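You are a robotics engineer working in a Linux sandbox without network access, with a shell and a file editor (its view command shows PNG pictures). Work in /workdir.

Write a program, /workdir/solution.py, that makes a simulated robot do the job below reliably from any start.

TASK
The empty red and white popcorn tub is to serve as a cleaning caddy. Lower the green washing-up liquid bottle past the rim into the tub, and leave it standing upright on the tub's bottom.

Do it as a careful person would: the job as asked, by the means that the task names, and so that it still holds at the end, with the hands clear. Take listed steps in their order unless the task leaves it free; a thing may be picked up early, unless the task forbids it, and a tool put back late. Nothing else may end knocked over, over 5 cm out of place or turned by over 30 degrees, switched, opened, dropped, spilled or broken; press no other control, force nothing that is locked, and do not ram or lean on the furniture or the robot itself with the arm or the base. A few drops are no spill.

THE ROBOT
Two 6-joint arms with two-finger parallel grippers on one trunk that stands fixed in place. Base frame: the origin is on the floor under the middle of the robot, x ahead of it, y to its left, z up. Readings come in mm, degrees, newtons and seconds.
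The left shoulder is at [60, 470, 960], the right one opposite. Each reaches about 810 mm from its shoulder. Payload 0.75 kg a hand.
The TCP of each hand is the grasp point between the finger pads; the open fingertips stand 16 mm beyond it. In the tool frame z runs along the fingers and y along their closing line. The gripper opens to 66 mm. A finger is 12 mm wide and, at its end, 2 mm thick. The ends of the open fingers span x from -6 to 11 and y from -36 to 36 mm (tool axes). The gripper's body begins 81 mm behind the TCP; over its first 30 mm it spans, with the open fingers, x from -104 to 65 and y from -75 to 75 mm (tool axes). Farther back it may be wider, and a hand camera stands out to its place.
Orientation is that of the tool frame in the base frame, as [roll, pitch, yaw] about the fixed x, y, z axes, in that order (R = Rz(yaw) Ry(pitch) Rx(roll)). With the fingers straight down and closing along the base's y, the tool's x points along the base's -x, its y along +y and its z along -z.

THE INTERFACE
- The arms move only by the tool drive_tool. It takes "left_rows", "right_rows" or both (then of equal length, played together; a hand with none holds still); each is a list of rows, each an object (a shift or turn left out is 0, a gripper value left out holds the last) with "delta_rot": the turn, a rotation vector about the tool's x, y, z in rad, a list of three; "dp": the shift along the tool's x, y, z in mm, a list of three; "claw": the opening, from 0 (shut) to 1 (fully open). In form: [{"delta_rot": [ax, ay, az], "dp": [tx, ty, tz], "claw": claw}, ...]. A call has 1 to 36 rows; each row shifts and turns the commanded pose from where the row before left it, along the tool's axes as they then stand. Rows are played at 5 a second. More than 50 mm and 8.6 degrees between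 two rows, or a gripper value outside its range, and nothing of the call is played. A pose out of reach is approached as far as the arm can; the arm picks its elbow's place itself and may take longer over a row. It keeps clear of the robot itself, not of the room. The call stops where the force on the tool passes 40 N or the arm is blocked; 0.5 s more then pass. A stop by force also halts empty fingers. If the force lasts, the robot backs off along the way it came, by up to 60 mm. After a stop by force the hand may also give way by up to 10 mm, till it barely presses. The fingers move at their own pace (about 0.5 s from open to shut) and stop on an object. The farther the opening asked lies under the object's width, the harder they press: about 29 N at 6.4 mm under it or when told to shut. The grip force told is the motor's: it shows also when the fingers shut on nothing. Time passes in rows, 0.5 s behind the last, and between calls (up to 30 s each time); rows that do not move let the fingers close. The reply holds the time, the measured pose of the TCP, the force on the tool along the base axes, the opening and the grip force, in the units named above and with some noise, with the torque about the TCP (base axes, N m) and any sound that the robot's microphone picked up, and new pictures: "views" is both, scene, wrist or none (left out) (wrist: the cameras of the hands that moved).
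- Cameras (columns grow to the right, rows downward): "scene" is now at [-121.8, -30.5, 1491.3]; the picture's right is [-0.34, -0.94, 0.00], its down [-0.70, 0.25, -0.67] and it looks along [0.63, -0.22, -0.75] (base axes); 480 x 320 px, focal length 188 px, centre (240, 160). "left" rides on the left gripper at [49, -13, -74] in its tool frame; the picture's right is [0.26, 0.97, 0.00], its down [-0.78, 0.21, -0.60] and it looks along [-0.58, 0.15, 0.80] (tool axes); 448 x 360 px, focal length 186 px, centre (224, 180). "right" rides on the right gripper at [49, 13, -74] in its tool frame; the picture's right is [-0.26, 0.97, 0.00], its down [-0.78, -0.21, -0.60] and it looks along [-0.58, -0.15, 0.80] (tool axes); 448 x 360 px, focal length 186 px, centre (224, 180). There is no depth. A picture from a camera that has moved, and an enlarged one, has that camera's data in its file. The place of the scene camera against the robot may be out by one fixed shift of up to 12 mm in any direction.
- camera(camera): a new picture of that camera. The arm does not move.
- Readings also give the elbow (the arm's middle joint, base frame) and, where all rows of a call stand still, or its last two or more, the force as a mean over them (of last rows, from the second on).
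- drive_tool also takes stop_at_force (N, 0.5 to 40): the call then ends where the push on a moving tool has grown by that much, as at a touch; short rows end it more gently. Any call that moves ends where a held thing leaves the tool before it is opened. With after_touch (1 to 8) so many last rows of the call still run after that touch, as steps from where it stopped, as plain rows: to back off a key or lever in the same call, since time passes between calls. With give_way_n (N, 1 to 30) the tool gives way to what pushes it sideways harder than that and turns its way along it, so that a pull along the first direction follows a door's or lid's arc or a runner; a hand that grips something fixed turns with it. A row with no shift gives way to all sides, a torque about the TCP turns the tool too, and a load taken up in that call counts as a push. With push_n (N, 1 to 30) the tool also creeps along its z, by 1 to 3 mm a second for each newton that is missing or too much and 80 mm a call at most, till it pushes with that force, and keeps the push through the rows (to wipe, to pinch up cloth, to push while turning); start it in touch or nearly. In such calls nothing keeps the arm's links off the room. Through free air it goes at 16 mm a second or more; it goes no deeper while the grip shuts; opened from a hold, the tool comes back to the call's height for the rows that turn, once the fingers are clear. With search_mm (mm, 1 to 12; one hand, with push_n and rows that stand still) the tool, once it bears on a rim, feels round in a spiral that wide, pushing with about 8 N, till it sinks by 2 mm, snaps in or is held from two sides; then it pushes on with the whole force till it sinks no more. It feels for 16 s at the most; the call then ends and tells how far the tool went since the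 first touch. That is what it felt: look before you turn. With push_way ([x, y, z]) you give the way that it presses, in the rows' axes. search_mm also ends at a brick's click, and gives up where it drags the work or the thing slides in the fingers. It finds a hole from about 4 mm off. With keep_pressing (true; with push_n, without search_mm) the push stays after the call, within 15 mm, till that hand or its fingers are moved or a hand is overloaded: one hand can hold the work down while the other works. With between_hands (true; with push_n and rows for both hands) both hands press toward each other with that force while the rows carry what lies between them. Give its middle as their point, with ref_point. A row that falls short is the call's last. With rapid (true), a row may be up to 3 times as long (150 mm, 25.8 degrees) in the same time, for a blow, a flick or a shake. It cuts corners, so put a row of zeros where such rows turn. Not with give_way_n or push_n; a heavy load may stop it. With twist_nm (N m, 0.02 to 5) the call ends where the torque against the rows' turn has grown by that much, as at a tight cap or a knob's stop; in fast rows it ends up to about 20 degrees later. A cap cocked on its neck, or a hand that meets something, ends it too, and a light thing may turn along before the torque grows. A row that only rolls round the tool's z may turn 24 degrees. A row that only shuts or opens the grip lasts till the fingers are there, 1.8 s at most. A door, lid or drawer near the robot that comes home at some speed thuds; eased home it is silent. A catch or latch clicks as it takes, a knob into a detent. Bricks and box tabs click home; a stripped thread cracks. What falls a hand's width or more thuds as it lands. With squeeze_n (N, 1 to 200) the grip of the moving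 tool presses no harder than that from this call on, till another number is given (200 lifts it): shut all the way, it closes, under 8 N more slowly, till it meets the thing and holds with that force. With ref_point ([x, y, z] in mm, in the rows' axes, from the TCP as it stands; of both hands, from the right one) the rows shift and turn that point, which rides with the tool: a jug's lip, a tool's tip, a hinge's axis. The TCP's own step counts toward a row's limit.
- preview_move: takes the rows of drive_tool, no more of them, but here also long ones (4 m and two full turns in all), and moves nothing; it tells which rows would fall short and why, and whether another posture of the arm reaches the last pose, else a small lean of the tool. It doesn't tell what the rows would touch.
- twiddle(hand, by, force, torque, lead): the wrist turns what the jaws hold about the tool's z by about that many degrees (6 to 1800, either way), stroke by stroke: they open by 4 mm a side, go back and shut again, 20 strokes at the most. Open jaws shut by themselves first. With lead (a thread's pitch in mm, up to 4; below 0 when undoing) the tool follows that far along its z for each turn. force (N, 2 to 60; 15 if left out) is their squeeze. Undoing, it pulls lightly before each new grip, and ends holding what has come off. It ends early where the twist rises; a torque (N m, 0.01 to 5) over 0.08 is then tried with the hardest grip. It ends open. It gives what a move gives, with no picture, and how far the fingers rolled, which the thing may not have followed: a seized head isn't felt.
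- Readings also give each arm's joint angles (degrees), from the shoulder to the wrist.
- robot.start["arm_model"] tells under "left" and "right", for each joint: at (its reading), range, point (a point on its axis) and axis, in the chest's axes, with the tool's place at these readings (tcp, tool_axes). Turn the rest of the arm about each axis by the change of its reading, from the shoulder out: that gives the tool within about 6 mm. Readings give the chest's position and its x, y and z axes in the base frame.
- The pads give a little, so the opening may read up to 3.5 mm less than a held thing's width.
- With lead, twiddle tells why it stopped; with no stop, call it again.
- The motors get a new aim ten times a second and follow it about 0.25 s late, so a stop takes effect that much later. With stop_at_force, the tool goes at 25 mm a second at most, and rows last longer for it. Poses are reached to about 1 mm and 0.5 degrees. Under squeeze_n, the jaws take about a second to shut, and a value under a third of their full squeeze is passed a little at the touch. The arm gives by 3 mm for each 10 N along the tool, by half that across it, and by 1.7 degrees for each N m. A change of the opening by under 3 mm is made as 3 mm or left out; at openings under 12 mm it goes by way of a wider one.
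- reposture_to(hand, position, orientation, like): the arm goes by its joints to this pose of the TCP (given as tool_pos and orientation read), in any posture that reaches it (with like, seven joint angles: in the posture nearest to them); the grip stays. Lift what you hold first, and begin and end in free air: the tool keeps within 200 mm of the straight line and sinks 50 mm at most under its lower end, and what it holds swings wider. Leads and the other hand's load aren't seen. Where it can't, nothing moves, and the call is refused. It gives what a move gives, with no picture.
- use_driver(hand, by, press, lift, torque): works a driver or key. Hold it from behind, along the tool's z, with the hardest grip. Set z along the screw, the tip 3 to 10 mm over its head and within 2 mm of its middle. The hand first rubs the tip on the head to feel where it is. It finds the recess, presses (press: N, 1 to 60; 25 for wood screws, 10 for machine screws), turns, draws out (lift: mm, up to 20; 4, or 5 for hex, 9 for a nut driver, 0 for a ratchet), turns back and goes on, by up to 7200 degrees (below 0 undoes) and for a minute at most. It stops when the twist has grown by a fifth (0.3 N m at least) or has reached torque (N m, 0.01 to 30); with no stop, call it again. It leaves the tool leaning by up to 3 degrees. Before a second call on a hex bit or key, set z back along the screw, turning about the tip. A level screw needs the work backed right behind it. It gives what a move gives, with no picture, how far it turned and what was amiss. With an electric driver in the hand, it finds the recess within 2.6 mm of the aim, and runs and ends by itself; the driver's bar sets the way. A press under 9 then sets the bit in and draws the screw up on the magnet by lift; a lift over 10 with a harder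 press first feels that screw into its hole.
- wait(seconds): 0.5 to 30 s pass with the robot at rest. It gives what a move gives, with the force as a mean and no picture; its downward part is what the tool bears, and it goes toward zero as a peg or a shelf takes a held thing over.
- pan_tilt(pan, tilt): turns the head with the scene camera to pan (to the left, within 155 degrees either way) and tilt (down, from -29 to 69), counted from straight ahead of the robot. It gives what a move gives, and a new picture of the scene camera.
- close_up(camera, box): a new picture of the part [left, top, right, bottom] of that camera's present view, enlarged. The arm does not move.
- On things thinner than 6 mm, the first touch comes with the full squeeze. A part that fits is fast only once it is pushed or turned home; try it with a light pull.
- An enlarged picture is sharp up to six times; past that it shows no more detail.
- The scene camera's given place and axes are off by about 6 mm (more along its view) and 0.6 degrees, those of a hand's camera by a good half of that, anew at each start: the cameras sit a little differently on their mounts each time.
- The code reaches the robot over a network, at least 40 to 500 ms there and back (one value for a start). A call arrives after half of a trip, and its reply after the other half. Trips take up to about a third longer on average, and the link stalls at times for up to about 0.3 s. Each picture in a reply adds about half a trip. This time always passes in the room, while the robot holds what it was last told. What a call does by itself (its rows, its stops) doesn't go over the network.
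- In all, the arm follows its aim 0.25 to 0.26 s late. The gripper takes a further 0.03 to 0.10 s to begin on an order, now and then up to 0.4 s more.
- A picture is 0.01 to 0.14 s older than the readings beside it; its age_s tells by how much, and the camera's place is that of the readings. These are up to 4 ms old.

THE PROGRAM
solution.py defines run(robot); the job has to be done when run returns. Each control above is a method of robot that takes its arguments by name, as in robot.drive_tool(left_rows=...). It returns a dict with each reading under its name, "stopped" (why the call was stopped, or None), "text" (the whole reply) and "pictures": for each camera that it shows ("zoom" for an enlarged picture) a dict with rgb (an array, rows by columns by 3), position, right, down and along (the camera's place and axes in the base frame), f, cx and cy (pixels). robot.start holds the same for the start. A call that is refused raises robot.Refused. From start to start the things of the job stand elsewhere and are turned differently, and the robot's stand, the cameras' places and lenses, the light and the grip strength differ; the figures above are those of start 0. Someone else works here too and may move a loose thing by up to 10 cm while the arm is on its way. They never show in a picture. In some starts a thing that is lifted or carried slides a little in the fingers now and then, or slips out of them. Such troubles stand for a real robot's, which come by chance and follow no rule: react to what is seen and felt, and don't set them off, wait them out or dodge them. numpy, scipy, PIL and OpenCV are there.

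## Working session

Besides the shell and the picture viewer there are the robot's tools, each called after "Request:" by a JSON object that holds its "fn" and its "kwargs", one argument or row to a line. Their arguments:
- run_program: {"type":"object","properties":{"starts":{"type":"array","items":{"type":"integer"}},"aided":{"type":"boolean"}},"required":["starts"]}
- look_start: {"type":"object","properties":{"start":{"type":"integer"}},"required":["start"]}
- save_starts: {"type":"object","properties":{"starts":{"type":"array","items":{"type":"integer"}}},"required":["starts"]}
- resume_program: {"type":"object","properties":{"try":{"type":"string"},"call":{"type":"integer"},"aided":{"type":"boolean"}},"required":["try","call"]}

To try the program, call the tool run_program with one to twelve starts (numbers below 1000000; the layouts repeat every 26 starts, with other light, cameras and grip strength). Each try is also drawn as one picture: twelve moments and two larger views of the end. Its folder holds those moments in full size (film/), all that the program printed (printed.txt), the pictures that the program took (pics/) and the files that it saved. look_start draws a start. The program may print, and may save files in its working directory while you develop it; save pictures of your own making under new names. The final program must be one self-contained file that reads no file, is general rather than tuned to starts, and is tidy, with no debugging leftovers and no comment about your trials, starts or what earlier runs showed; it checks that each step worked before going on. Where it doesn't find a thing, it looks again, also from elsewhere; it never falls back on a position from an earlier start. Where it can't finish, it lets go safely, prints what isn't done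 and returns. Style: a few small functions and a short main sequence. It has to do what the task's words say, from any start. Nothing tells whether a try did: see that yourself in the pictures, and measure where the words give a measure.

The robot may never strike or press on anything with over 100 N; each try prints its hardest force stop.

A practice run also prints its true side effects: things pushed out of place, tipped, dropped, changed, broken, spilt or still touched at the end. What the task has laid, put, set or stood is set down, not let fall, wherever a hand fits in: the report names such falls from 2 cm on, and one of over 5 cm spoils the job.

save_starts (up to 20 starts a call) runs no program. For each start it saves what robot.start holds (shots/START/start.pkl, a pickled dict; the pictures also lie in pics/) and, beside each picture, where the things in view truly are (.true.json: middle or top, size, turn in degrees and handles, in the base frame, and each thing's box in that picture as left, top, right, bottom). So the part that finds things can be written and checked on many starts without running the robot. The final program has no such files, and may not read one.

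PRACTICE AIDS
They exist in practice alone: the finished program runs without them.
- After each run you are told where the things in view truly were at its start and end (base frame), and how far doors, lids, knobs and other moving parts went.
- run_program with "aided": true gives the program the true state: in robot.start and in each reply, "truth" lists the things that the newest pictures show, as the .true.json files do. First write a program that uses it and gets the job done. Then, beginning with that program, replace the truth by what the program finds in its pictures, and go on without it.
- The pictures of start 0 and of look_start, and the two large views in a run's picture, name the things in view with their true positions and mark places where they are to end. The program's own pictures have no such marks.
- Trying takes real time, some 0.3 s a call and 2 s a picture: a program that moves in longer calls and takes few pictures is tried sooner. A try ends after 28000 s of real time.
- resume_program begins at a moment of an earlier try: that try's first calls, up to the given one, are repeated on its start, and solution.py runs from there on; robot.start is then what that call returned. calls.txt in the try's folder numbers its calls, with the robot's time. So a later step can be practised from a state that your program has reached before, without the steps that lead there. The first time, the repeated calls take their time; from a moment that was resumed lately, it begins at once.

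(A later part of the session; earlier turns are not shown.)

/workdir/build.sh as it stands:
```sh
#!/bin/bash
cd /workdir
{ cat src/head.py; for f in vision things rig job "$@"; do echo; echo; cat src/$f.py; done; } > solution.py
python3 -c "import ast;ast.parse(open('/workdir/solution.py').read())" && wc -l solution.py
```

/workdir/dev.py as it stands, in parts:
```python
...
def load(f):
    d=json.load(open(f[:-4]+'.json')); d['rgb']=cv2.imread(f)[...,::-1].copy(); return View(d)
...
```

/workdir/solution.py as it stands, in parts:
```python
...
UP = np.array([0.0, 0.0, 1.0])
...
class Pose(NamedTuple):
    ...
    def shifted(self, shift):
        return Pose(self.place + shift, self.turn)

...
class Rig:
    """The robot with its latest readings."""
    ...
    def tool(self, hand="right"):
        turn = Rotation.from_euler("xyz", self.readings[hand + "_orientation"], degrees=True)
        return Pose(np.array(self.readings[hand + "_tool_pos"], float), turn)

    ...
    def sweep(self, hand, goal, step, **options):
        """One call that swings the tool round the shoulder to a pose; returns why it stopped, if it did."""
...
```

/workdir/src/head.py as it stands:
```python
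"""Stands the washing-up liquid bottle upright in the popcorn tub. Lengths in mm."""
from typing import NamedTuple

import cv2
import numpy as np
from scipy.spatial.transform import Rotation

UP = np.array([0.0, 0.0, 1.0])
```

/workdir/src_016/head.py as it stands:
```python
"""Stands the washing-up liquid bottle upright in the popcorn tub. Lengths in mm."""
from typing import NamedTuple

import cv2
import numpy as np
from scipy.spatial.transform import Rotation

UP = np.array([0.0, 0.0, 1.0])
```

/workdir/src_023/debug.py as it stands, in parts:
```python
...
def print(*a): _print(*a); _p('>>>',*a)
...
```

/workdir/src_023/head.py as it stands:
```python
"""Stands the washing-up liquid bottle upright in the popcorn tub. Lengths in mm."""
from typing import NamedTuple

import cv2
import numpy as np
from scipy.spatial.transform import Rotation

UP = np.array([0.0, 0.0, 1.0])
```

Request:
{"fn": "run_program", "kwargs": {
  "starts": [13,14,15,16,17,18,19,20,21,22],
  "aided": false
}}

```text
start 13: the program ran to its end; ended at 64 s after 53 calls; force stops 0; side effects: none; picture: runs/025_start13/film.png
truly, at the start (base frame, mm): washing-up liquid middle [498.0, -134.0, 809.0], turned 96.0 degrees; maraca middle [534.0, -464.0, 999.0], turned -81.0 degrees; lamp pull chain middle [568.0, 235.0, 954.0], slid to -0.0 (shut 0.0, open 20.0); table lamp shade middle [572.0, 269.0, 1117.0], turned to -0.0 degrees (shut 0.0, open 360.0); table lamp middle [572.0, 253.0, 935.0], turned -90.0 degrees; popcorn tub middle [557.0, 41.0, 765.0], turned -98.0 degrees; ceramic cactus ornament middle [535.0, -421.0, 710.0], turned -90.0 degrees
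truly, at the end (base frame, mm): washing-up liquid middle [559.0, 43.0, 816.0], turned 103.0 degrees; maraca middle [534.0, -464.0, 999.0], turned -81.0 degrees; table lamp shade middle [572.0, 269.0, 1117.0], turned to -0.0 degrees (shut 0.0, open 360.0); table lamp middle [572.0, 253.0, 935.0], turned -90.0 degrees; maraca middle [612.0, -567.0, 999.0], turned -88.0 degrees; colouring book middle [582.0, -457.0, 1288.0], turned -90.0 degrees; colouring book cover middle [582.0, -457.0, 1293.0], turned to -0.0 degrees (shut 0.0, open 175.0); ceramic cactus ornament middle [535.0, -421.0, 710.0], turned -90.0 degrees; popcorn tub middle [557.0, 41.0, 765.0], turned -98.0 degrees; drinking straw middle [521.0, -561.0, 763.0], turned -90.0 degrees; tall glass middle [512.0, -560.0, 750.0], turned -90.0 degrees
truly, parts that move: lamp pull chain slides from 0 (shut) to 20 (open) mm: -0 at the start, -0 to -0 on the way, -0 at the end; table lamp shade turns from 0 (shut) to 360 (open) degrees: -0 at the start, -0 to -0 on the way, -0 at the end; colouring book cover turns from 0 (shut) to 175 (open) degrees: -0 at the start, -0 to -0 on the way, -0 at the end; top chest drawer slides from 0 (shut) to 190 (open) mm: 0 at the start, 0 to 0 on the way, 0 at the end
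Done: the bottle stands upright in the tub.

start 14: the program ran to its end; ended at 64 s after 51 calls; force stops 0; side effects: none; picture: runs/025_start14/film.png
truly, at the start (base frame, mm): washing-up liquid middle [478.0, -201.0, 809.0], turned -163.0 degrees; maraca middle [534.0, -564.0, 999.0], turned -81.0 degrees; lamp pull chain middle [568.0, 135.0, 954.0], slid to -0.0 (shut 0.0, open 20.0); table lamp shade middle [572.0, 169.0, 1117.0], turned to -0.0 degrees (shut 0.0, open 360.0); popcorn tub middle [516.0, -47.0, 765.0], turned -106.0 degrees; ceramic cactus ornament middle [535.0, -521.0, 710.0], turned -90.0 degrees; maraca middle [612.0, -667.0, 999.0], turned -88.0 degrees; table lamp middle [572.0, 153.0, 935.0], turned -90.0 degrees; colouring book middle [582.0, -557.0, 1288.0], turned -90.0 degrees; colouring book cover middle [582.0, -557.0, 1293.0], turned to -0.0 degrees (shut 0.0, open 175.0)
truly, at the end (base frame, mm): washing-up liquid middle [512.0, -47.0, 815.0], turned -150.0 degrees; maraca middle [534.0, -564.0, 999.0], turned -81.0 degrees; lamp pull chain middle [568.0, 135.0, 954.0], slid to -0.0 (shut 0.0, open 20.0); table lamp shade middle [572.0, 169.0, 1117.0], turned to -0.0 degrees (shut 0.0, open 360.0); table lamp middle [572.0, 153.0, 935.0], turned -90.0 degrees; maraca middle [612.0, -667.0, 999.0], turned -88.0 degrees; popcorn tub middle [516.0, -47.0, 765.0], turned -106.0 degrees
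truly, parts that move: lamp pull chain slides from 0 (shut) to 20 (open) mm: -0 at the start, -0 to -0 on the way, -0 at the end; table lamp shade turns from 0 (shut) to 360 (open) degrees: -0 at the start, -0 to -0 on the way, -0 at the end; colouring book cover turns from 0 (shut) to 175 (open) degrees: -0 at the start, -0 to -0 on the way, -0 at the end; top chest drawer slides from 0 (shut) to 190 (open) mm: 0 at the start, 0 to 0 on the way, 0 at the end
Done: the bottle stands upright in the tub.

start 15: the program ran to its end; ended at 63 s after 51 calls; force stops 0; side effects: none; picture: runs/025_start15/film.png
truly, at the start (base frame, mm): washing-up liquid middle [505.0, -219.0, 810.0], turned -55.0 degrees; popcorn tub top [473.0, -5.0, 703.0], turned -5.0 degrees; lamp pull chain middle [518.0, 185.0, 954.0], slid to -0.0 (shut 0.0, open 20.0); popcorn tub middle [473.0, -5.0, 765.0], turned -5.0 degrees; table lamp shade middle [522.0, 219.0, 1117.0], turned to -0.0 degrees (shut 0.0, open 360.0); table lamp middle [522.0, 203.0, 935.0], turned -90.0 degrees; maraca middle [484.0, -514.0, 999.0], turned -81.0 degrees; top chest drawer middle [472.0, 38.0, 563.0], slid to 0.0 (shut 0.0, open 190.0); ceramic cactus ornament middle [485.0, -471.0, 710.0], turned -90.0 degrees; colouring book middle [532.0, -507.0, 1288.0], turned -90.0 degrees; colouring book cover middle [532.0, -507.0, 1293.0], turned to -0.0 degrees (shut 0.0, open 175.0)
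truly, at the end (base frame, mm): washing-up liquid middle [472.0, -3.0, 815.0], turned -37.0 degrees; maraca middle [484.0, -514.0, 999.0], turned -81.0 degrees; table lamp shade middle [522.0, 219.0, 1117.0], turned to -0.0 degrees (shut 0.0, open 360.0); table lamp middle [522.0, 203.0, 935.0], turned -90.0 degrees; maraca middle [562.0, -617.0, 999.0], turned -88.0 degrees; popcorn tub middle [473.0, -5.0, 765.0], turned -5.0 degrees; colouring book middle [532.0, -507.0, 1288.0], turned -90.0 degrees; colouring book cover middle [532.0, -507.0, 1293.0], turned to -0.0 degrees (shut 0.0, open 175.0); ceramic cactus ornament middle [485.0, -471.0, 710.0], turned -90.0 degrees; tall glass middle [462.0, -610.0, 750.0], turned -90.0 degrees
truly, parts that move: lamp pull chain slides from 0 (shut) to 20 (open) mm: -0 at the start, -0 to -0 on the way, -0 at the end; table lamp shade turns from 0 (shut) to 360 (open) degrees: -0 at the start, -0 to -0 on the way, -0 at the end; top chest drawer slides from 0 (shut) to 190 (open) mm: 0 at the start, 0 to 0 on the way, 0 at the end; colouring book cover turns from 0 (shut) to 175 (open) degrees: -0 at the start, -0 to -0 on the way, -0 at the end
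Done: the bottle stands upright in the tub.

start 16: the program ran to its end; ended at 54 s after 48 calls; force stops 0; side effects: none; picture: runs/025_start16/film.png
truly, at the start (base frame, mm): washing-up liquid middle [550.0, -195.0, 809.0], turned -152.0 degrees; popcorn tub top [497.0, 0.0, 703.0], turned -85.0 degrees; lamp pull chain middle [568.0, 185.0, 954.0], slid to -0.0 (shut 0.0, open 20.0); table lamp shade middle [572.0, 219.0, 1117.0], turned to -0.0 degrees (shut 0.0, open 360.0); maraca middle [534.0, -514.0, 999.0], turned -81.0 degrees; popcorn tub middle [497.0, 0.0, 765.0], turned -85.0 degrees; table lamp middle [572.0, 203.0, 935.0], turned -90.0 degrees; ceramic cactus ornament middle [535.0, -471.0, 710.0], turned -90.0 degrees
truly, at the end (base frame, mm): washing-up liquid middle [496.0, 1.0, 815.0], turned -137.0 degrees; maraca middle [534.0, -514.0, 999.0], turned -81.0 degrees; table lamp shade middle [572.0, 219.0, 1117.0], turned to -0.0 degrees (shut 0.0, open 360.0); table lamp middle [572.0, 203.0, 935.0], turned -90.0 degrees; popcorn tub middle [497.0, 0.0, 765.0], turned -85.0 degrees; maraca middle [612.0, -617.0, 999.0], turned -88.0 degrees; ceramic cactus ornament middle [535.0, -471.0, 710.0], turned -90.0 degrees; colouring book middle [582.0, -507.0, 1288.0], turned -90.0 degrees; colouring book cover middle [582.0, -507.0, 1293.0], turned to -0.0 degrees (shut 0.0, open 175.0); drinking straw middle [521.0, -611.0, 763.0], turned -90.0 degrees
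truly, parts that move: lamp pull chain slides from 0 (shut) to 20 (open) mm: -0 at the start, -0 to -0 on the way, -0 at the end; table lamp shade turns from 0 (shut) to 360 (open) degrees: -0 at the start, -0 to -0 on the way, -0 at the end; colouring book cover turns from 0 (shut) to 175 (open) degrees: -0 at the start, -0 to -0 on the way, -0 at the end; top chest drawer slides from 0 (shut) to 190 (open) mm: 0 at the start, 0 to 0 on the way, 0 at the end
Done: the bottle stands upright in the tub.

start 17: the program ran to its end; ended at 69 s after 51 calls; force stops 0; side effects: none; picture: runs/025_start17/film.png
truly, at the start (base frame, mm): washing-up liquid middle [548.0, -172.0, 809.0], turned -180.0 degrees; lamp pull chain middle [518.0, 185.0, 954.0], slid to -0.0 (shut 0.0, open 20.0); maraca middle [484.0, -514.0, 999.0], turned -81.0 degrees; table lamp shade middle [522.0, 220.0, 1117.0], turned to -0.0 degrees (shut 0.0, open 360.0); table lamp middle [522.0, 203.0, 935.0], turned -90.0 degrees; popcorn tub middle [481.0, -20.0, 765.0], turned -50.0 degrees; ceramic cactus ornament middle [485.0, -471.0, 710.0], turned -90.0 degrees; maraca middle [562.0, -617.0, 999.0], turned -88.0 degrees; tall glass middle [462.0, -610.0, 750.0], turned -90.0 degrees; colouring book middle [532.0, -507.0, 1288.0], turned -90.0 degrees; top chest drawer middle [472.0, 38.0, 563.0], slid to 0.0 (shut 0.0, open 190.0); colouring book cover middle [532.0, -507.0, 1293.0], turned to -0.0 degrees (shut 0.0, open 175.0)
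truly, at the end (base frame, mm): washing-up liquid middle [485.0, -16.0, 815.0], turned -166.0 degrees; maraca middle [484.0, -514.0, 999.0], turned -81.0 degrees; lamp pull chain middle [518.0, 185.0, 954.0], slid to -0.0 (shut 0.0, open 20.0); table lamp shade middle [522.0, 220.0, 1117.0], turned to -0.0 degrees (shut 0.0, open 360.0); table lamp middle [522.0, 203.0, 935.0], turned -90.0 degrees; maraca middle [562.0, -617.0, 999.0], turned -88.0 degrees; ceramic cactus ornament middle [485.0, -471.0, 710.0], turned -90.0 degrees; colouring book middle [532.0, -507.0, 1288.0], turned -90.0 degrees; colouring book cover middle [532.0, -507.0, 1293.0], turned to -0.0 degrees (shut 0.0, open 175.0); popcorn tub middle [481.0, -20.0, 765.0], turned -50.0 degrees; tall glass middle [462.0, -610.0, 750.0], turned -90.0 degrees
truly, parts that move: lamp pull chain slides from 0 (shut) to 20 (open) mm: -0 at the start, -0 to -0 on the way, -0 at the end; table lamp shade turns from 0 (shut) to 360 (open) degrees: -0 at the start, -0 to -0 on the way, -0 at the end; top chest drawer slides from 0 (shut) to 190 (open) mm: 0 at the start, 0 to 0 on the way, 0 at the end; colouring book cover turns from 0 (shut) to 175 (open) degrees: -0 at the start, -0 to -0 on the way, -0 at the end
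Done: the bottle stands upright in the tub.

start 18: the program ran to its end; ended at 70 s after 54 calls; force stops 0; side effects: none; picture: runs/025_start18/film.png
truly, at the start (base frame, mm): washing-up liquid middle [494.0, -132.0, 809.0], turned -50.0 degrees; lamp pull chain middle [568.0, 235.0, 954.0], slid to -0.0 (shut 0.0, open 20.0); table lamp shade middle [572.0, 269.0, 1117.0], turned to -0.0 degrees (shut 0.0, open 360.0); popcorn tub middle [524.0, 76.0, 765.0], turned 96.0 degrees; table lamp middle [572.0, 253.0, 935.0], turned -90.0 degrees; ceramic cactus ornament middle [535.0, -421.0, 710.0], turned -90.0 degrees; maraca middle [612.0, -567.0, 999.0], turned -88.0 degrees
truly, at the end (base frame, mm): washing-up liquid middle [520.0, 79.0, 815.0], turned -39.0 degrees; maraca middle [534.0, -464.0, 999.0], turned -81.0 degrees; lamp pull chain middle [568.0, 235.0, 954.0], slid to -0.0 (shut 0.0, open 20.0); table lamp shade middle [572.0, 269.0, 1117.0], turned to -0.0 degrees (shut 0.0, open 360.0); table lamp middle [572.0, 253.0, 935.0], turned -90.0 degrees; popcorn tub middle [524.0, 76.0, 765.0], turned 96.0 degrees; maraca middle [612.0, -567.0, 999.0], turned -88.0 degrees; colouring book middle [582.0, -457.0, 1288.0], turned -90.0 degrees; colouring book cover middle [582.0, -457.0, 1293.0], turned to -0.0 degrees (shut 0.0, open 175.0); ceramic cactus ornament middle [535.0, -421.0, 710.0], turned -90.0 degrees; drinking straw middle [521.0, -561.0, 763.0], turned -90.0 degrees; tall glass middle [512.0, -560.0, 750.0], turned -90.0 degrees
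truly, parts that move: lamp pull chain slides from 0 (shut) to 20 (open) mm: -0 at the start, -0 to -0 on the way, -0 at the end; table lamp shade turns from 0 (shut) to 360 (open) degrees: -0 at the start, -0 to -0 on the way, -0 at the end; colouring book cover turns from 0 (shut) to 175 (open) degrees: -0 at the start, -0 to -0 on the way, -0 at the end; top chest drawer slides from 0 (shut) to 190 (open) mm: 0 at the start, 0 to 0 on the way, 0 at the end
Done: the bottle stands upright in the tub.

start 19: the program ran to its end; ended at 64 s after 54 calls; force stops 0; side effects: none; picture: runs/025_start19/film.png
truly, at the start (base frame, mm): washing-up liquid middle [515.0, -171.0, 809.0], turned 36.0 degrees; lamp pull chain middle [568.0, 235.0, 954.0], slid to -0.0 (shut 0.0, open 20.0); maraca middle [534.0, -464.0, 999.0], turned -81.0 degrees; popcorn tub middle [507.0, -10.0, 765.0], turned 15.0 degrees; table lamp shade middle [572.0, 269.0, 1117.0], turned to -0.0 degrees (shut 0.0, open 360.0); table lamp middle [572.0, 253.0, 935.0], turned -90.0 degrees; ceramic cactus ornament middle [535.0, -421.0, 710.0], turned -90.0 degrees; maraca middle [612.0, -567.0, 999.0], turned -88.0 degrees; drinking straw middle [521.0, -561.0, 763.0], turned -90.0 degrees; tall glass middle [512.0, -560.0, 750.0], turned -90.0 degrees
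truly, at the end (base frame, mm): washing-up liquid middle [518.0, -11.0, 815.0], turned 48.0 degrees; maraca middle [534.0, -464.0, 999.0], turned -81.0 degrees; lamp pull chain middle [568.0, 235.0, 954.0], slid to -0.0 (shut 0.0, open 20.0); table lamp shade middle [572.0, 269.0, 1117.0], turned to -0.0 degrees (shut 0.0, open 360.0); table lamp middle [572.0, 253.0, 935.0], turned -90.0 degrees; maraca middle [612.0, -567.0, 999.0], turned -88.0 degrees; ceramic cactus ornament middle [535.0, -421.0, 710.0], turned -90.0 degrees; colouring book middle [582.0, -457.0, 1288.0], turned -90.0 degrees; popcorn tub middle [507.0, -10.0, 765.0], turned 15.0 degrees; drinking straw middle [521.0, -561.0, 763.0], turned -90.0 degrees; colouring book cover middle [582.0, -457.0, 1293.0], turned to -0.0 degrees (shut 0.0, open 175.0); tall glass middle [512.0, -560.0, 750.0], turned -90.0 degrees
truly, parts that move: lamp pull chain slides from 0 (shut) to 20 (open) mm: -0 at the start, -0 to -0 on the way, -0 at the end; table lamp shade turns from 0 (shut) to 360 (open) degrees: -0 at the start, -0 to -0 on the way, -0 at the end; colouring book cover turns from 0 (shut) to 175 (open) degrees: -0 at the start, -0 to -0 on the way, -0 at the end; top chest drawer slides from 0 (shut) to 190 (open) mm: 0 at the start, 0 to 0 on the way, 0 at the end
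Done: the bottle stands upright in the tub.

start 20: the program ran to its end; ended at 53 s after 51 calls; force stops 0; side effects: none; picture: runs/025_start20/film.png
truly, at the start (base frame, mm): washing-up liquid middle [489.0, -118.0, 809.0], turned 168.0 degrees; lamp pull chain middle [568.0, 185.0, 954.0], slid to -0.0 (shut 0.0, open 20.0); table lamp shade middle [572.0, 219.0, 1117.0], turned to -0.0 degrees (shut 0.0, open 360.0); table lamp middle [572.0, 203.0, 935.0], turned -90.0 degrees; popcorn tub middle [518.0, 19.0, 765.0], turned 84.0 degrees; ceramic cactus ornament middle [535.0, -471.0, 710.0], turned -90.0 degrees
truly, at the end (base frame, mm): washing-up liquid middle [513.0, 23.0, 816.0], turned 176.0 degrees; maraca middle [534.0, -514.0, 999.0], turned -81.0 degrees; lamp pull chain middle [568.0, 185.0, 954.0], slid to -0.0 (shut 0.0, open 20.0); table lamp shade middle [572.0, 219.0, 1117.0], turned to -0.0 degrees (shut 0.0, open 360.0); table lamp middle [572.0, 203.0, 935.0], turned -90.0 degrees; popcorn tub middle [518.0, 19.0, 765.0], turned 84.0 degrees; maraca middle [612.0, -617.0, 999.0], turned -88.0 degrees; colouring book middle [582.0, -507.0, 1288.0], turned -90.0 degrees; colouring book cover middle [582.0, -507.0, 1293.0], turned to -0.0 degrees (shut 0.0, open 175.0); ceramic cactus ornament middle [535.0, -471.0, 710.0], turned -90.0 degrees
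truly, parts that move: lamp pull chain slides from 0 (shut) to 20 (open) mm: -0 at the start, -0 to -0 on the way, -0 at the end; table lamp shade turns from 0 (shut) to 360 (open) degrees: -0 at the start, -0 to -0 on the way, -0 at the end; colouring book cover turns from 0 (shut) to 175 (open) degrees: -0 at the start, -0 to -0 on the way, -0 at the end; top chest drawer slides from 0 (shut) to 190 (open) mm: 0 at the start, 0 to 0 on the way, 0 at the end
Done: the bottle stands upright in the tub.

start 21: the program ran to its end; ended at 69 s after 56 calls; force stops 0; side effects: none; picture: runs/025_start21/film.png
truly, at the start (base frame, mm): washing-up liquid middle [498.0, -107.0, 809.0], turned -124.0 degrees; popcorn tub top [520.0, 40.0, 703.0], turned 1.0 degrees; lamp pull chain middle [568.0, 235.0, 954.0], slid to -0.0 (shut 0.0, open 20.0); maraca middle [534.0, -464.0, 999.0], turned -81.0 degrees; table lamp shade middle [572.0, 269.0, 1117.0], turned to -0.0 degrees (shut 0.0, open 360.0); popcorn tub middle [520.0, 40.0, 765.0], turned 1.0 degrees; table lamp middle [572.0, 253.0, 935.0], turned -90.0 degrees; ceramic cactus ornament middle [535.0, -421.0, 710.0], turned -90.0 degrees; maraca middle [612.0, -567.0, 999.0], turned -88.0 degrees
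truly, at the end (base frame, mm): washing-up liquid middle [520.0, 44.0, 816.0], turned -117.0 degrees; maraca middle [534.0, -464.0, 999.0], turned -81.0 degrees; table lamp shade middle [572.0, 269.0, 1117.0], turned to -0.0 degrees (shut 0.0, open 360.0); table lamp middle [572.0, 253.0, 935.0], turned -90.0 degrees; maraca middle [612.0, -567.0, 999.0], turned -88.0 degrees; popcorn tub middle [520.0, 40.0, 765.0], turned 1.0 degrees; colouring book middle [582.0, -457.0, 1288.0], turned -90.0 degrees; ceramic cactus ornament middle [535.0, -421.0, 710.0], turned -90.0 degrees; colouring book cover middle [582.0, -457.0, 1293.0], turned to -0.0 degrees (shut 0.0, open 175.0); drinking straw middle [521.0, -561.0, 763.0], turned -90.0 degrees; tall glass middle [512.0, -560.0, 750.0], turned -90.0 degrees
truly, parts that move: lamp pull chain slides from 0 (shut) to 20 (open) mm: -0 at the start, -0 to -0 on the way, -0 at the end; table lamp shade turns from 0 (shut) to 360 (open) degrees: -0 at the start, -0 to -0 on the way, -0 at the end; colouring book cover turns from 0 (shut) to 175 (open) degrees: -0 at the start, -0 to -0 on the way, -0 at the end; top chest drawer slides from 0 (shut) to 190 (open) mm: 0 at the start, 0 to 0 on the way, 0 at the end
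Done: the bottle stands upright in the tub.

start 22: the program ran to its end; ended at 252 s after 272 calls; force stops 0; side effects: washing up liquid tipped; washing up liquid was dropped, not set down; picture: runs/025_start22/film.png
truly, at the start (base frame, mm): washing-up liquid middle [585.0, -136.0, 809.0], turned -140.0 degrees; lamp pull chain middle [618.0, 185.0, 954.0], slid to -0.0 (shut 0.0, open 20.0); popcorn tub middle [550.0, 24.0, 765.0], turned -2.0 degrees; table lamp middle [622.0, 203.0, 935.0], turned -90.0 degrees; table lamp shade middle [622.0, 219.0, 1117.0], turned to -0.0 degrees (shut 0.0, open 360.0); maraca middle [584.0, -514.0, 999.0], turned -81.0 degrees; top chest drawer middle [572.0, 38.0, 563.0], slid to 0.0 (shut 0.0, open 190.0)
truly, at the end (base frame, mm): washing-up liquid middle [622.0, -320.0, 708.0], turned 167.0 degrees; maraca middle [584.0, -514.0, 999.0], turned -81.0 degrees; table lamp shade middle [622.0, 219.0, 1117.0], turned to -0.0 degrees (shut 0.0, open 360.0); lamp pull chain middle [618.0, 185.0, 954.0], slid to -0.0 (shut 0.0, open 20.0); maraca middle [662.0, -617.0, 999.0], turned -88.0 degrees
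truly, parts that move: lamp pull chain slides from 0 (shut) to 20 (open) mm: -0 at the start, -0 to -0 on the way, -0 at the end; table lamp shade turns from 0 (shut) to 360 (open) degrees: -0 at the start, -0 to -0 on the way, -0 at the end; top chest drawer slides from 0 (shut) to 190 (open) mm: 0 at the start, 0 to 0 on the way, 0 at the end; colouring book cover turns from 0 (shut) to 175 (open) degrees: -0 at the start, -0 to -0 on the way, -0 at the end
Setback: the bottle slipped out of the fingers.
Setback: the bottle slipped out of the fingers.
Setback: the bottle slipped out of the fingers.
Setback: no standing bottle is to be seen.
Setback: no standing bottle is to be seen.
Setback: no standing bottle is to be seen.
Setback: no standing bottle is to be seen.
Setback: no standing bottle is to be seen.
Setback: no standing bottle is to be seen.
Setback: no standing bottle is to be seen.
Setback: no standing bottle is to be seen.
Setback: no standing bottle is to be seen.
Setback: no standing bottle is to be seen.
Setback: no standing bottle is to be seen.
Not done: the bottle has not been stood upright in the tub.
```

View /workdir/runs/025_start22/film.png

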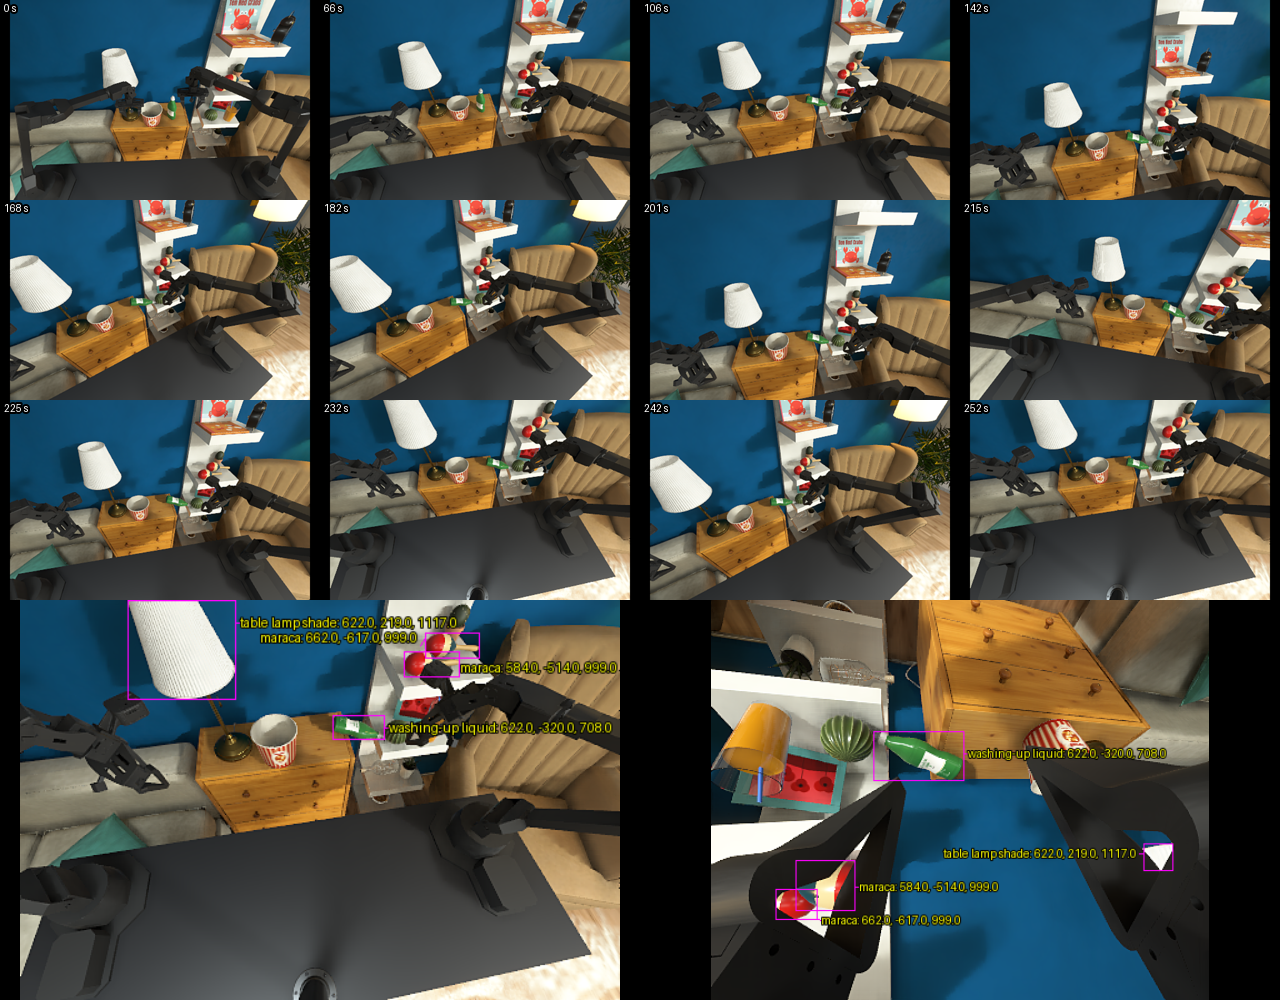

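```bash
cd /workdir && ls runs/025_start22 && head -110 runs/025_start22/calls.txt | cut -c1-220; ls runs/025_start22/pics | head -120 | tr '\n' ' '
```

```text
calls.txt
film
film.png
pics
printed.txt
solution.py
1 1.8 s drive_tool
2 3.1 s drive_tool
3 4.7 s drive_tool
4 7.7 s drive_tool
5 7.8 s camera
6 9.0 s pan_tilt
7 9.1 s close_up
8 10.3 s pan_tilt
9 10.5 s close_up
10 11.9 s pan_tilt
11 12.8 s drive_tool
12 12.8 s camera
13 13.0 s close_up
14 13.1 s close_up
15 16.5 s drive_tool
16 16.6 s camera
17 19.0 s drive_tool
18 19.1 s camera
19 20.6 s drive_tool
20 20.7 s camera
21 22.3 s drive_tool
22 22.4 s camera
23 23.6 s drive_tool
24 26.1 s drive_tool
25 28.9 s drive_tool
26 31.5 s drive_tool
27 34.5 s drive_tool
28 35.8 s pan_tilt
29 35.9 s close_up
30 37.1 s pan_tilt
31 37.3 s close_up
32 38.7 s pan_tilt
33 39.9 s drive_tool
34 40.0 s camera
35 40.1 s close_up
36 40.2 s close_up
37 43.1 s drive_tool
38 43.1 s camera
39 44.3 s drive_tool
40 44.4 s camera
41 46.5 s drive_tool
42 46.6 s camera
43 48.2 s drive_tool
44 48.2 s camera
45 49.8 s drive_tool
46 49.9 s camera
47 51.3 s drive_tool
48 53.9 s drive_tool
49 56.6 s drive_tool
50 59.2 s drive_tool
51 60.4 s drive_tool
52 63.5 s drive_tool
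53 64.7 s pan_tilt
54 64.8 s close_up
55 66.1 s pan_tilt
56 66.2 s close_up
57 67.6 s pan_tilt
58 68.5 s drive_tool
59 68.5 s camera
60 68.7 s close_up
61 68.8 s close_up
62 71.4 s drive_tool
63 71.5 s camera
64 73.9 s drive_tool
65 74.0 s camera
66 74.9 s drive_tool
67 75.7 s drive_tool
68 75.8 s camera
69 77.5 s drive_tool
70 78.5 s drive_tool
71 78.6 s camera
72 80.2 s drive_tool
73 80.2 s camera
74 81.6 s drive_tool
75 84.4 s drive_tool
76 87.0 s drive_tool
77 89.6 s drive_tool
78 92.3 s drive_tool
79 93.6 s pan_tilt
80 93.7 s close_up
81 94.9 s pan_tilt
82 95.2 s close_up
83 96.7 s pan_tilt
84 96.9 s close_up
85 98.5 s pan_tilt
86 98.7 s close_up
87 100.3 s pan_tilt
88 100.4 s close_up
89 102.0 s pan_tilt
90 102.0 s close_up
91 103.1 s drive_tool
92 103.2 s camera
93 104.8 s drive_tool
94 104.8 s camera
95 106.3 s pan_tilt
96 106.5 s close_up
97 107.7 s pan_tilt
98 107.8 s close_up
99 109.3 s pan_tilt
100 109.4 s close_up
101 111.1 s pan_tilt
102 111.2 s close_up
103 112.8 s pan_tilt
104 113.0 s close_up
105 114.5 s pan_tilt
106 114.6 s close_up
107 116.1 s drive_tool
108 116.8 s drive_tool
109 116.9 s camera
110 118.7 s drive_tool
000_left.json 000_left.png 000_right.json 000_right.png 000_scene.json 000_scene.png 006_left.json 006_left.png 007_scene.json 007_scene.png 008_zoom.json 008_zoom.png 009_scene.json 009_scene.png 010_zoom.json 010_zoom.png 011_scene.json 011_scene.png 013_left.json 013_left.png 014_zoom.json 014_zoom.png 015_zoom.json 015_zoom.png 017_right.json 017_right.png 020_right.json 020_right.png 022_right.json 022_right.png 024_right.json 024_right.png 032_scene.json 032_scene.png 033_zoom.json 033_zoom.png 034_scene.json 034_scene.png 035_zoom.json 035_zoom.png 036_scene.json 036_scene.png 038_left.json 038_left.png 039_zoom.json 039_zoom.png 040_zoom.json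 040_zoom.png 042_right.json 042_right.png 045_right.json 045_right.png 047_right.json 047_right.png 049_right.json 049_right.png 052_right.json 052_right.png 061_scene.json 061_scene.png 062_zoom.json 062_zoom.png 063_scene.json 063_scene.png 064_zoom.json 064_zoom.png 065_scene.json 065_scene.png 067_left.json 067_left.png 068_zoom.json 068_zoom.png 069_zoom.json 069_zoom.png 071_right.json 071_right.png 074_right.json 074_right.png 077_right.json 077_right.png 080_right.json 080_right.png 083_right.json 083_right.png 091_scene.json 091_scene.png 092_zoom.json 092_zoom.png 093_scene.json 093_scene.png 094_zoom.json 094_zoom.png 095_scene.json 095_scene.png 096_zoom.json 096_zoom.png 097_scene.json 097_scene.png 098_zoom.json 098_zoom.png 099_scene.json 099_scene.png 100_zoom.json 100_zoom.png 101_scene.json 101_scene.png 102_zoom.json 102_zoom.png 104_left.json 104_left.png 106_left.json 106_left.png 107_scene.json 107_scene.png 108_zoom.json 108_zoom.png 109_scene.json 109_scene.png 110_zoom.json 110_zoom.png 
```

```bash
cd /workdir && cat mont.py; python3 - <<'E'
from PIL import Image, ImageDraw
import json
d='runs/025_start22/pics/'
names=['010_zoom','024_right','035_zoom','052_right','064_zoom','071_right','074_right','077_right','080_right','083_right','092_zoom','094_zoom']
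W,H=448,330
M=Image.new('RGB',(W*4,H*3))
for i,n in enumerate(names):
    im=Image.open(d+n+'.png').convert('RGB').resize((W,H)); ImageDraw.Draw(im).text((4,4),n,fill='yellow')
    M.paste(im,(i%4*W,i//4*H))
    j=json.load(open(d+n+'.json')); print(n,{k:v for k,v in j.items() if k in('position','along')})
M.save('m22.png')
E
ls runs/025_start22/film
```

```text
import cv2,glob,sys,numpy as np
def mont(fs,out,cols=4,w=448,h=360):
    ims=[]
    for f in fs:
        i=cv2.imread(f); s=min(w/i.shape[1],h/i.shape[0]); i=cv2.resize(i,None,fx=s,fy=s,interpolation=cv2.INTER_AREA)
        c=np.zeros((h,w,3),np.uint8); c[:i.shape[0],:i.shape[1]]=i[:h,:w]
        cv2.putText(c,'/'.join(f.split('/')[-3::2]),(3,14),0,0.45,(0,255,255),1); ims.append(c)
    while len(ims)%cols: ims.append(ims[0]*0)
    cv2.imwrite(out,np.vstack([np.hstack(ims[i:i+cols]) for i in range(0,len(ims),cols)]))
if __name__=='__main__':
    mont(sys.argv[3:],'pics/m.png',int(sys.argv[1]),int(sys.argv[2]),int(int(sys.argv[2])*0.8))
010_zoom {'position': [-114.4, -16.2, 1496.4], 'along': [0.6964, -0.1226, -0.7071]}
024_right {'position': [506.3, -159.6, 882.5], 'along': [0.816, 0.4032, 0.4143]}
035_zoom {'position': [-114.5, -16.4, 1496.4], 'along': [0.6962, -0.1239, -0.7071]}
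052_right {'position': [497.9, -163.2, 882.4], 'along': [0.8155, 0.4054, 0.413]}
064_zoom {'position': [-114.4, -16.1, 1496.4], 'along': [0.6967, -0.1213, -0.7071]}
071_right {'position': [367.2, -259.6, 986.7], 'along': [0.9017, 0.3933, -0.1793]}
074_right {'position': [442.7, -205.1, 899.0], 'along': [0.824, 0.3959, 0.4055]}
077_right {'position': [434.1, -211.4, 901.5], 'along': [0.8245, 0.4009, 0.3993]}
080_right {'position': [465.9, -189.3, 885.5], 'along': [0.8232, 0.3967, 0.4062]}
083_right {'position': [492.0, -172.4, 880.4], 'along': [0.8235, 0.3972, 0.405]}
092_zoom {'position': [-114.4, -16.2, 1496.4], 'along': [0.6965, -0.1221, -0.7071]}
094_zoom {'position': [-114.4, -16.2, 1496.4], 'along': [0.6965, -0.1222, -0.7071]}
00_0s.png
01_66s.png
02_106s.png
03_142s.png
04_168s.png
05_182s.png
06_201s.png
07_215s.png
08_225s.png
09_232s.png
10_242s.png
11_252s.png
```

View /workdir/m22.png

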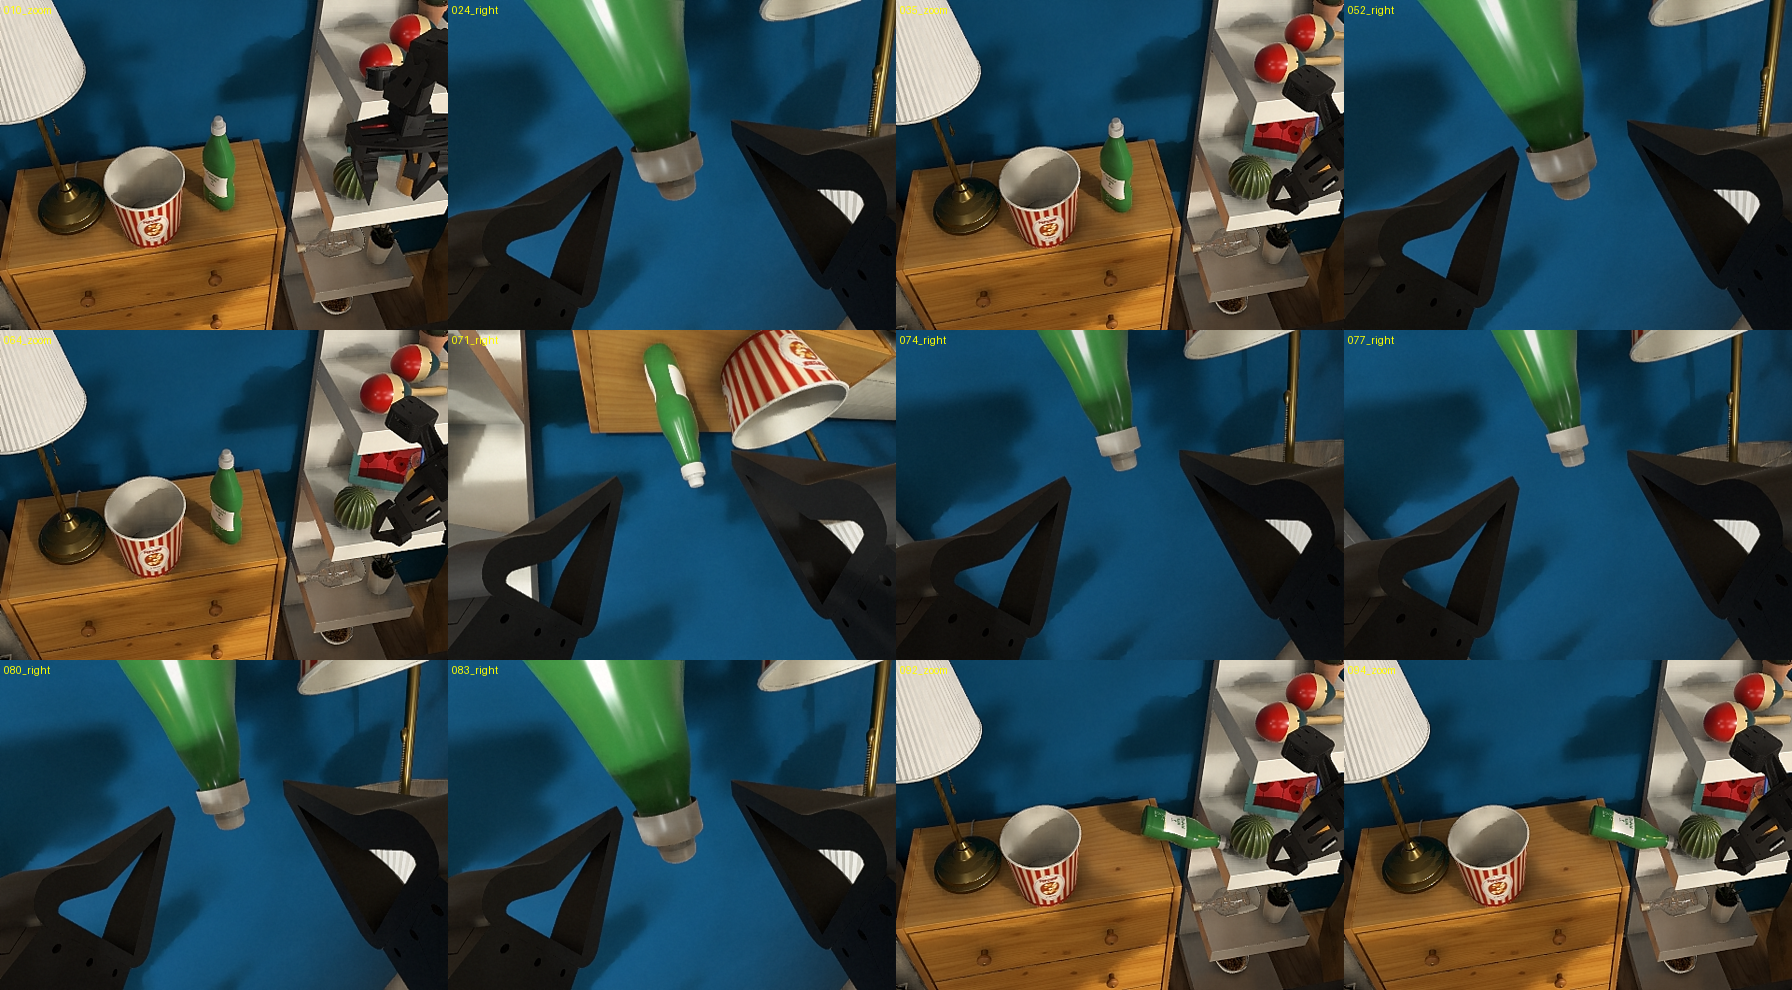

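```bash
cd /workdir && cat > g9.py <<'E'
import glob,sys,re,numpy as np
for d in sorted(sum([glob.glob(f'runs/{p}_*') for p in sys.argv[1:]],[])):
    try: txt=open(d+'/debug.txt').read().split('\n')
    except: continue
    R=[]
    for l in txt:
        m=re.search(r' n(\d+) p \[(.*?)\].*F \[(.*?)\] gap ([\d.]+) ([\d.]+) ?(.*)',l)
        if m: R.append((int(m.group(1)),np.array(m.group(2).split(),float),np.array(m.group(3).split(),float),float(m.group(4)),float(m.group(5)),m.group(6)))
    out=[]
    for i in range(1,len(R)-1):
        if R[i][3]<60 and R[i-1][3]>60:
            a,b=R[i],R[i+1]
            reach=np.hypot(*(a[1][:2]-[60,-470]))
            out.append(f"[r{reach:.0f} z{a[1][2]:.0f} g{a[3]:.1f} f{a[4]:.0f} -> dz{b[1][2]-a[1][2]:.0f} g{b[3]:.1f}{' SLIP' if b[3]<8 else ''}]")
    print(d[5:],' '.join(out))
E
python3 g9.py 01{0,1,2,3,4,5,6,7,8,9} 02{0,1,2,3,4} | cut -c1-330
```

```text
011_start0 
011_start1 
011_start10 
011_start12 
011_start2 
011_start5 
011_start6 
011_start7 
011_start8 
016_start12 [r600 z891 g29.9 f26 -> dz83 g0.0 SLIP] [r598 z890 g29.6 f27 -> dz133 g29.6]
016_start2 [r588 z905 g28.8 f33 -> dz133 g28.8]
016_start26 [r440 z898 g28.7 f21 -> dz149 g28.7]
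016_start27 [r493 z901 g27.4 f24 -> dz142 g27.3]
016_start29 [r601 z899 g29.3 f33 -> dz84 g0.0 SLIP] [r600 z898 g28.1 f33 -> dz134 g27.9]
016_start30 [r573 z899 g26.7 f26 -> dz137 g26.7]
016_start31 [r523 z898 g27.0 f33 -> dz138 g27.0]
016_start34 [r567 z902 g29.3 f26 -> dz133 g29.3]
016_start36 [r574 z885 g26.9 f33 -> dz98 g0.0 SLIP] [r565 z887 g26.7 f33 -> dz92 g0.0 SLIP] [r562 z886 g26.9 f33 -> dz136 g26.9]
016_start55 [r600 z906 g30.2 f25 -> dz132 g30.2]
016_start6 [r555 z907 g29.1 f33 -> dz135 g29.1]
016_start7 [r490 z899 g27.3 f27 -> dz143 g27.3]
017_start36 [r576 z882 g27.3 f33 -> dz139 g27.3]
017_start52 [r447 z894 g26.4 f33 -> dz148 g26.4]
017_start53 [r486 z897 g29.6 f33 -> dz143 g29.6]
017_start58 [r555 z896 g28.8 f32 -> dz133 g28.8]
017_start62 [r569 z882 g29.3 f28 -> dz74 g0.0 SLIP] [r571 z882 g29.3 f27 -> dz142 g29.3]
017_start64 [r607 z887 g27.0 f32 -> dz131 g27.0]
018_start78 [r441 z894 g27.7 f33 -> dz147 g27.4]
018_start79 [r486 z897 g30.4 f29 -> dz142 g30.0]
018_start80 [r587 z900 g28.6 f33 -> dz133 g28.5]
018_start81 [r604 z897 g27.9 f31 -> dz102 g0.0 SLIP] [r594 z898 g27.6 f31 -> dz75 g0.0 SLIP] [r590 z897 g27.3 f30 -> dz104 g0.0 SLIP] [r578 z898 g27.9 f31 -> dz69 g0.0 SLIP] [r577 z896 g28.2 f30 -> dz63 g0.0 SLIP] [r574 z896 g27.6 f30 -> dz98 g0.0 SLIP]
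018_start82 [r571 z894 g26.6 f26 -> dz136 g26.6]
018_start83 [r521 z889 g27.4 f33 -> dz138 g26.5]
018_start84 [r550 z897 g29.9 f33 -> dz135 g29.9]
018_start85 [r480 z894 g31.2 f24 -> dz143 g30.3]
018_start86 [r572 z896 g26.8 f22 -> dz40 g26.8] [r687 z898 g26.8 f22 -> dz-1 g26.8] [r663 z897 g27.0 f22 -> dz0 g27.0] [r650 z896 g26.8 f21 -> dz128 g26.8]
019_start104 [r433 z890 g29.4 f25 -> dz147 g29.4] [r423 z894 g30.1 f25 -> dz148 g30.1]
019_start105 [r490 z902 g28.9 f33 -> dz141 g28.9] [r671 z900 g28.0 f33 -> dz134 g27.6]
019_start109 [r529 z892 g25.8 f23 -> dz69 g0.0 SLIP] [r529 z893 g26.0 f22 -> dz138 g26.0] [r531 z892 g26.0 f22 -> dz87 g0.0 SLIP] [r527 z892 g25.8 f23 -> dz67 g0.0 SLIP] [r520 z893 g26.0 f23 -> dz78 g0.0 SLIP] [r537 z893 g26.0 f23 -> dz135 g26.0]
019_start80 [r588 z900 g28.3 f33 -> dz133 g28.2] [r701 z906 g27.9 f33 -> dz1 g27.6] [r671 z905 g29.5 f33 -> dz136 g29.1]
019_start81 [r604 z897 g27.6 f31 -> dz133 g27.6]
023_start130 [r440 z900 g29.4 f33 -> dz149 g29.4]
023_start131 [r488 z904 g29.6 f29 -> dz143 g29.6]
023_start132 [r593 z906 g26.9 f33 -> dz132 g26.9]
023_start133 [r597 z902 g30.0 f24 -> dz133 g30.0]
023_start136 [r550 z907 g30.2 f26 -> dz135 g30.2]
023_start137 [r490 z903 g27.6 f33 -> dz142 g27.6]
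023_start140 [r565 z885 g30.0 f24 -> dz65 g0.0 SLIP] [r563 z886 g30.0 f24 -> dz135 g30.0]
023_start142 [r603 z888 g28.1 f31 -> dz130 g28.0]
024_start132 [r596 z905 g26.5 f33 -> dz133 g26.5]
024_start133 [r596 z903 g30.0 f24 -> dz134 g30.0]
024_start156 [r437 z901 g30.1 f25 -> dz147 g30.1]
024_start84 [r550 z904 g30.3 f33 -> dz134 g30.3]
```

```bash
cd /workdir && cp solution.py solution_025.py && cp -r src src_025 && cat src/exp.py; cat > src/exp.py <<'E'
np.set_printoptions(precision=1,suppress=True,linewidth=200)
def _b(r):
    for t in r.get('truth',[]) or []:
        if t['name']=='washing-up liquid': return t['centre'],t.get('tilt'),t.get('yaw')
def run(robot):
    robot.start.setdefault("pictures",{})
    rig=Rig(robot)
    print('start',rig.tool().place,robot.start['right_finger_gap'],robot.start['right_grip_force'],_b(robot.start))
    t=rig.tool()
    rig.sweep("right",t.shifted(172*UP),step=15,views="both")
    print(rig.readings['text'][:1500]); print(_b(rig.readings))
E
./build.sh exp
```

```text
np.set_printoptions(precision=1,suppress=True,linewidth=200)
def run(robot):
    rig=Rig(robot); d=rig.drive
    def show(tag):
        r=robot.camera(camera='right')
        t=[t for t in r['truth'] if t['name']=='washing-up liquid']
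        print(tag,rig.readings['time_s'],rig.tool().place,rig.readings['right_finger_gap'],t and (t[0]['centre'],t[0]['yaw'],t[0].get('tilt')))
    def drive(*a,**k):
        r=d(*a,**k); show('drive'); return r
    rig.drive=drive
    show('held'); withdraw(rig)
618 solution.py
```

Request:
{"fn": "resume_program", "kwargs": {
  "try": "025_start22",
  "call": 74,
  "aided": true
}}

```text
start 22: the program ran to its end; ended at 84 s after 1 calls; force stops 0; side effects: none; picture: runs/026_start22/film.png
truly, at the start (base frame, mm): washing-up liquid middle [585.0, -136.0, 809.0], turned -140.0 degrees; lamp pull chain middle [618.0, 185.0, 954.0], slid to -0.0 (shut 0.0, open 20.0); popcorn tub middle [550.0, 24.0, 765.0], turned -2.0 degrees; table lamp middle [622.0, 203.0, 935.0], turned -90.0 degrees; table lamp shade middle [622.0, 219.0, 1117.0], turned to -0.0 degrees (shut 0.0, open 360.0); maraca middle [584.0, -514.0, 999.0], turned -81.0 degrees; top chest drawer middle [572.0, 38.0, 563.0], slid to 0.0 (shut 0.0, open 190.0)
truly, at the end (base frame, mm): washing-up liquid middle [568.0, -153.0, 810.0], turned -144.0 degrees; popcorn tub middle [550.0, 24.0, 765.0], turned -2.0 degrees; maraca middle [584.0, -514.0, 999.0], turned -81.0 degrees; lamp pull chain middle [618.0, 185.0, 954.0], slid to -0.0 (shut 0.0, open 20.0); table lamp shade middle [622.0, 219.0, 1117.0], turned to -0.0 degrees (shut 0.0, open 360.0); table lamp middle [622.0, 203.0, 935.0], turned -90.0 degrees; ceramic cactus ornament middle [585.0, -471.0, 710.0], turned -90.0 degrees; maraca middle [662.0, -617.0, 999.0], turned -88.0 degrees
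truly, parts that move: lamp pull chain slides from 0 (shut) to 20 (open) mm: -0 at the start, -0 to -0 on the way, -0 at the end; table lamp shade turns from 0 (shut) to 360 (open) degrees: -0 at the start, -0 to -0 on the way, -0 at the end; top chest drawer slides from 0 (shut) to 190 (open) mm: 0 at the start, 0 to 0 on the way, 0 at the end; colouring book cover turns from 0 (shut) to 175 (open) degrees: -0 at the start, -0 to -0 on the way, -0 at the end
start [ 567.2 -134.4  913.1] 26.2 33.2 ([572.0, -148.0, 810.0], 1, -143.0)
time_s: 84.4
left_tool_pos: [272.7, 258.9, 961.6]
left_orientation: [-179.8, 28.4, 135.4]
left_contact_force: [1.7, 2.0, -0.5]
left_torque: [-0.04, 0.06, 0.01]
left_finger_gap: 66.0
left_grip_force: 0.0
left_joint angles: [44.6, -24.5, 0.0, 138.1, 0.3, 38.0, -0.3]
left_elbow: [10.2, 518.9, 1258.2]
right_tool_pos: [566.9, -135.1, 1006.1]
right_orientation: [-166.6, 75.5, -132.4]
right_contact_force: [4.3, 3.5, 2.7]
right_torque: [-0.21, 0.32, -0.02]
right_finger_gap: 0.0
right_grip_force: 26.0
right_joint angles: [33.3, 20.9, 0.0, 102.2, -1.1, -19.0, -2.5]
right_elbow: [196.2, -380.9, 1218.9]
right joints allow a turn about the tool's z of: [180.0, -170.0]
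chest position: [-0.0, -0.1, 960.1]
chest axes: [[1.0, 0.0, 0.0], [0.0, 1.0, 0.0], [0.0, 0.0, 1.0]]
head pan, tilt: [4.0, 45.2]
stopped in row 9 (right hand): the held thing left the tool; the commanded pose is now the measured one
([572.0, -159.0, 810.0], 4, -144.0)
```

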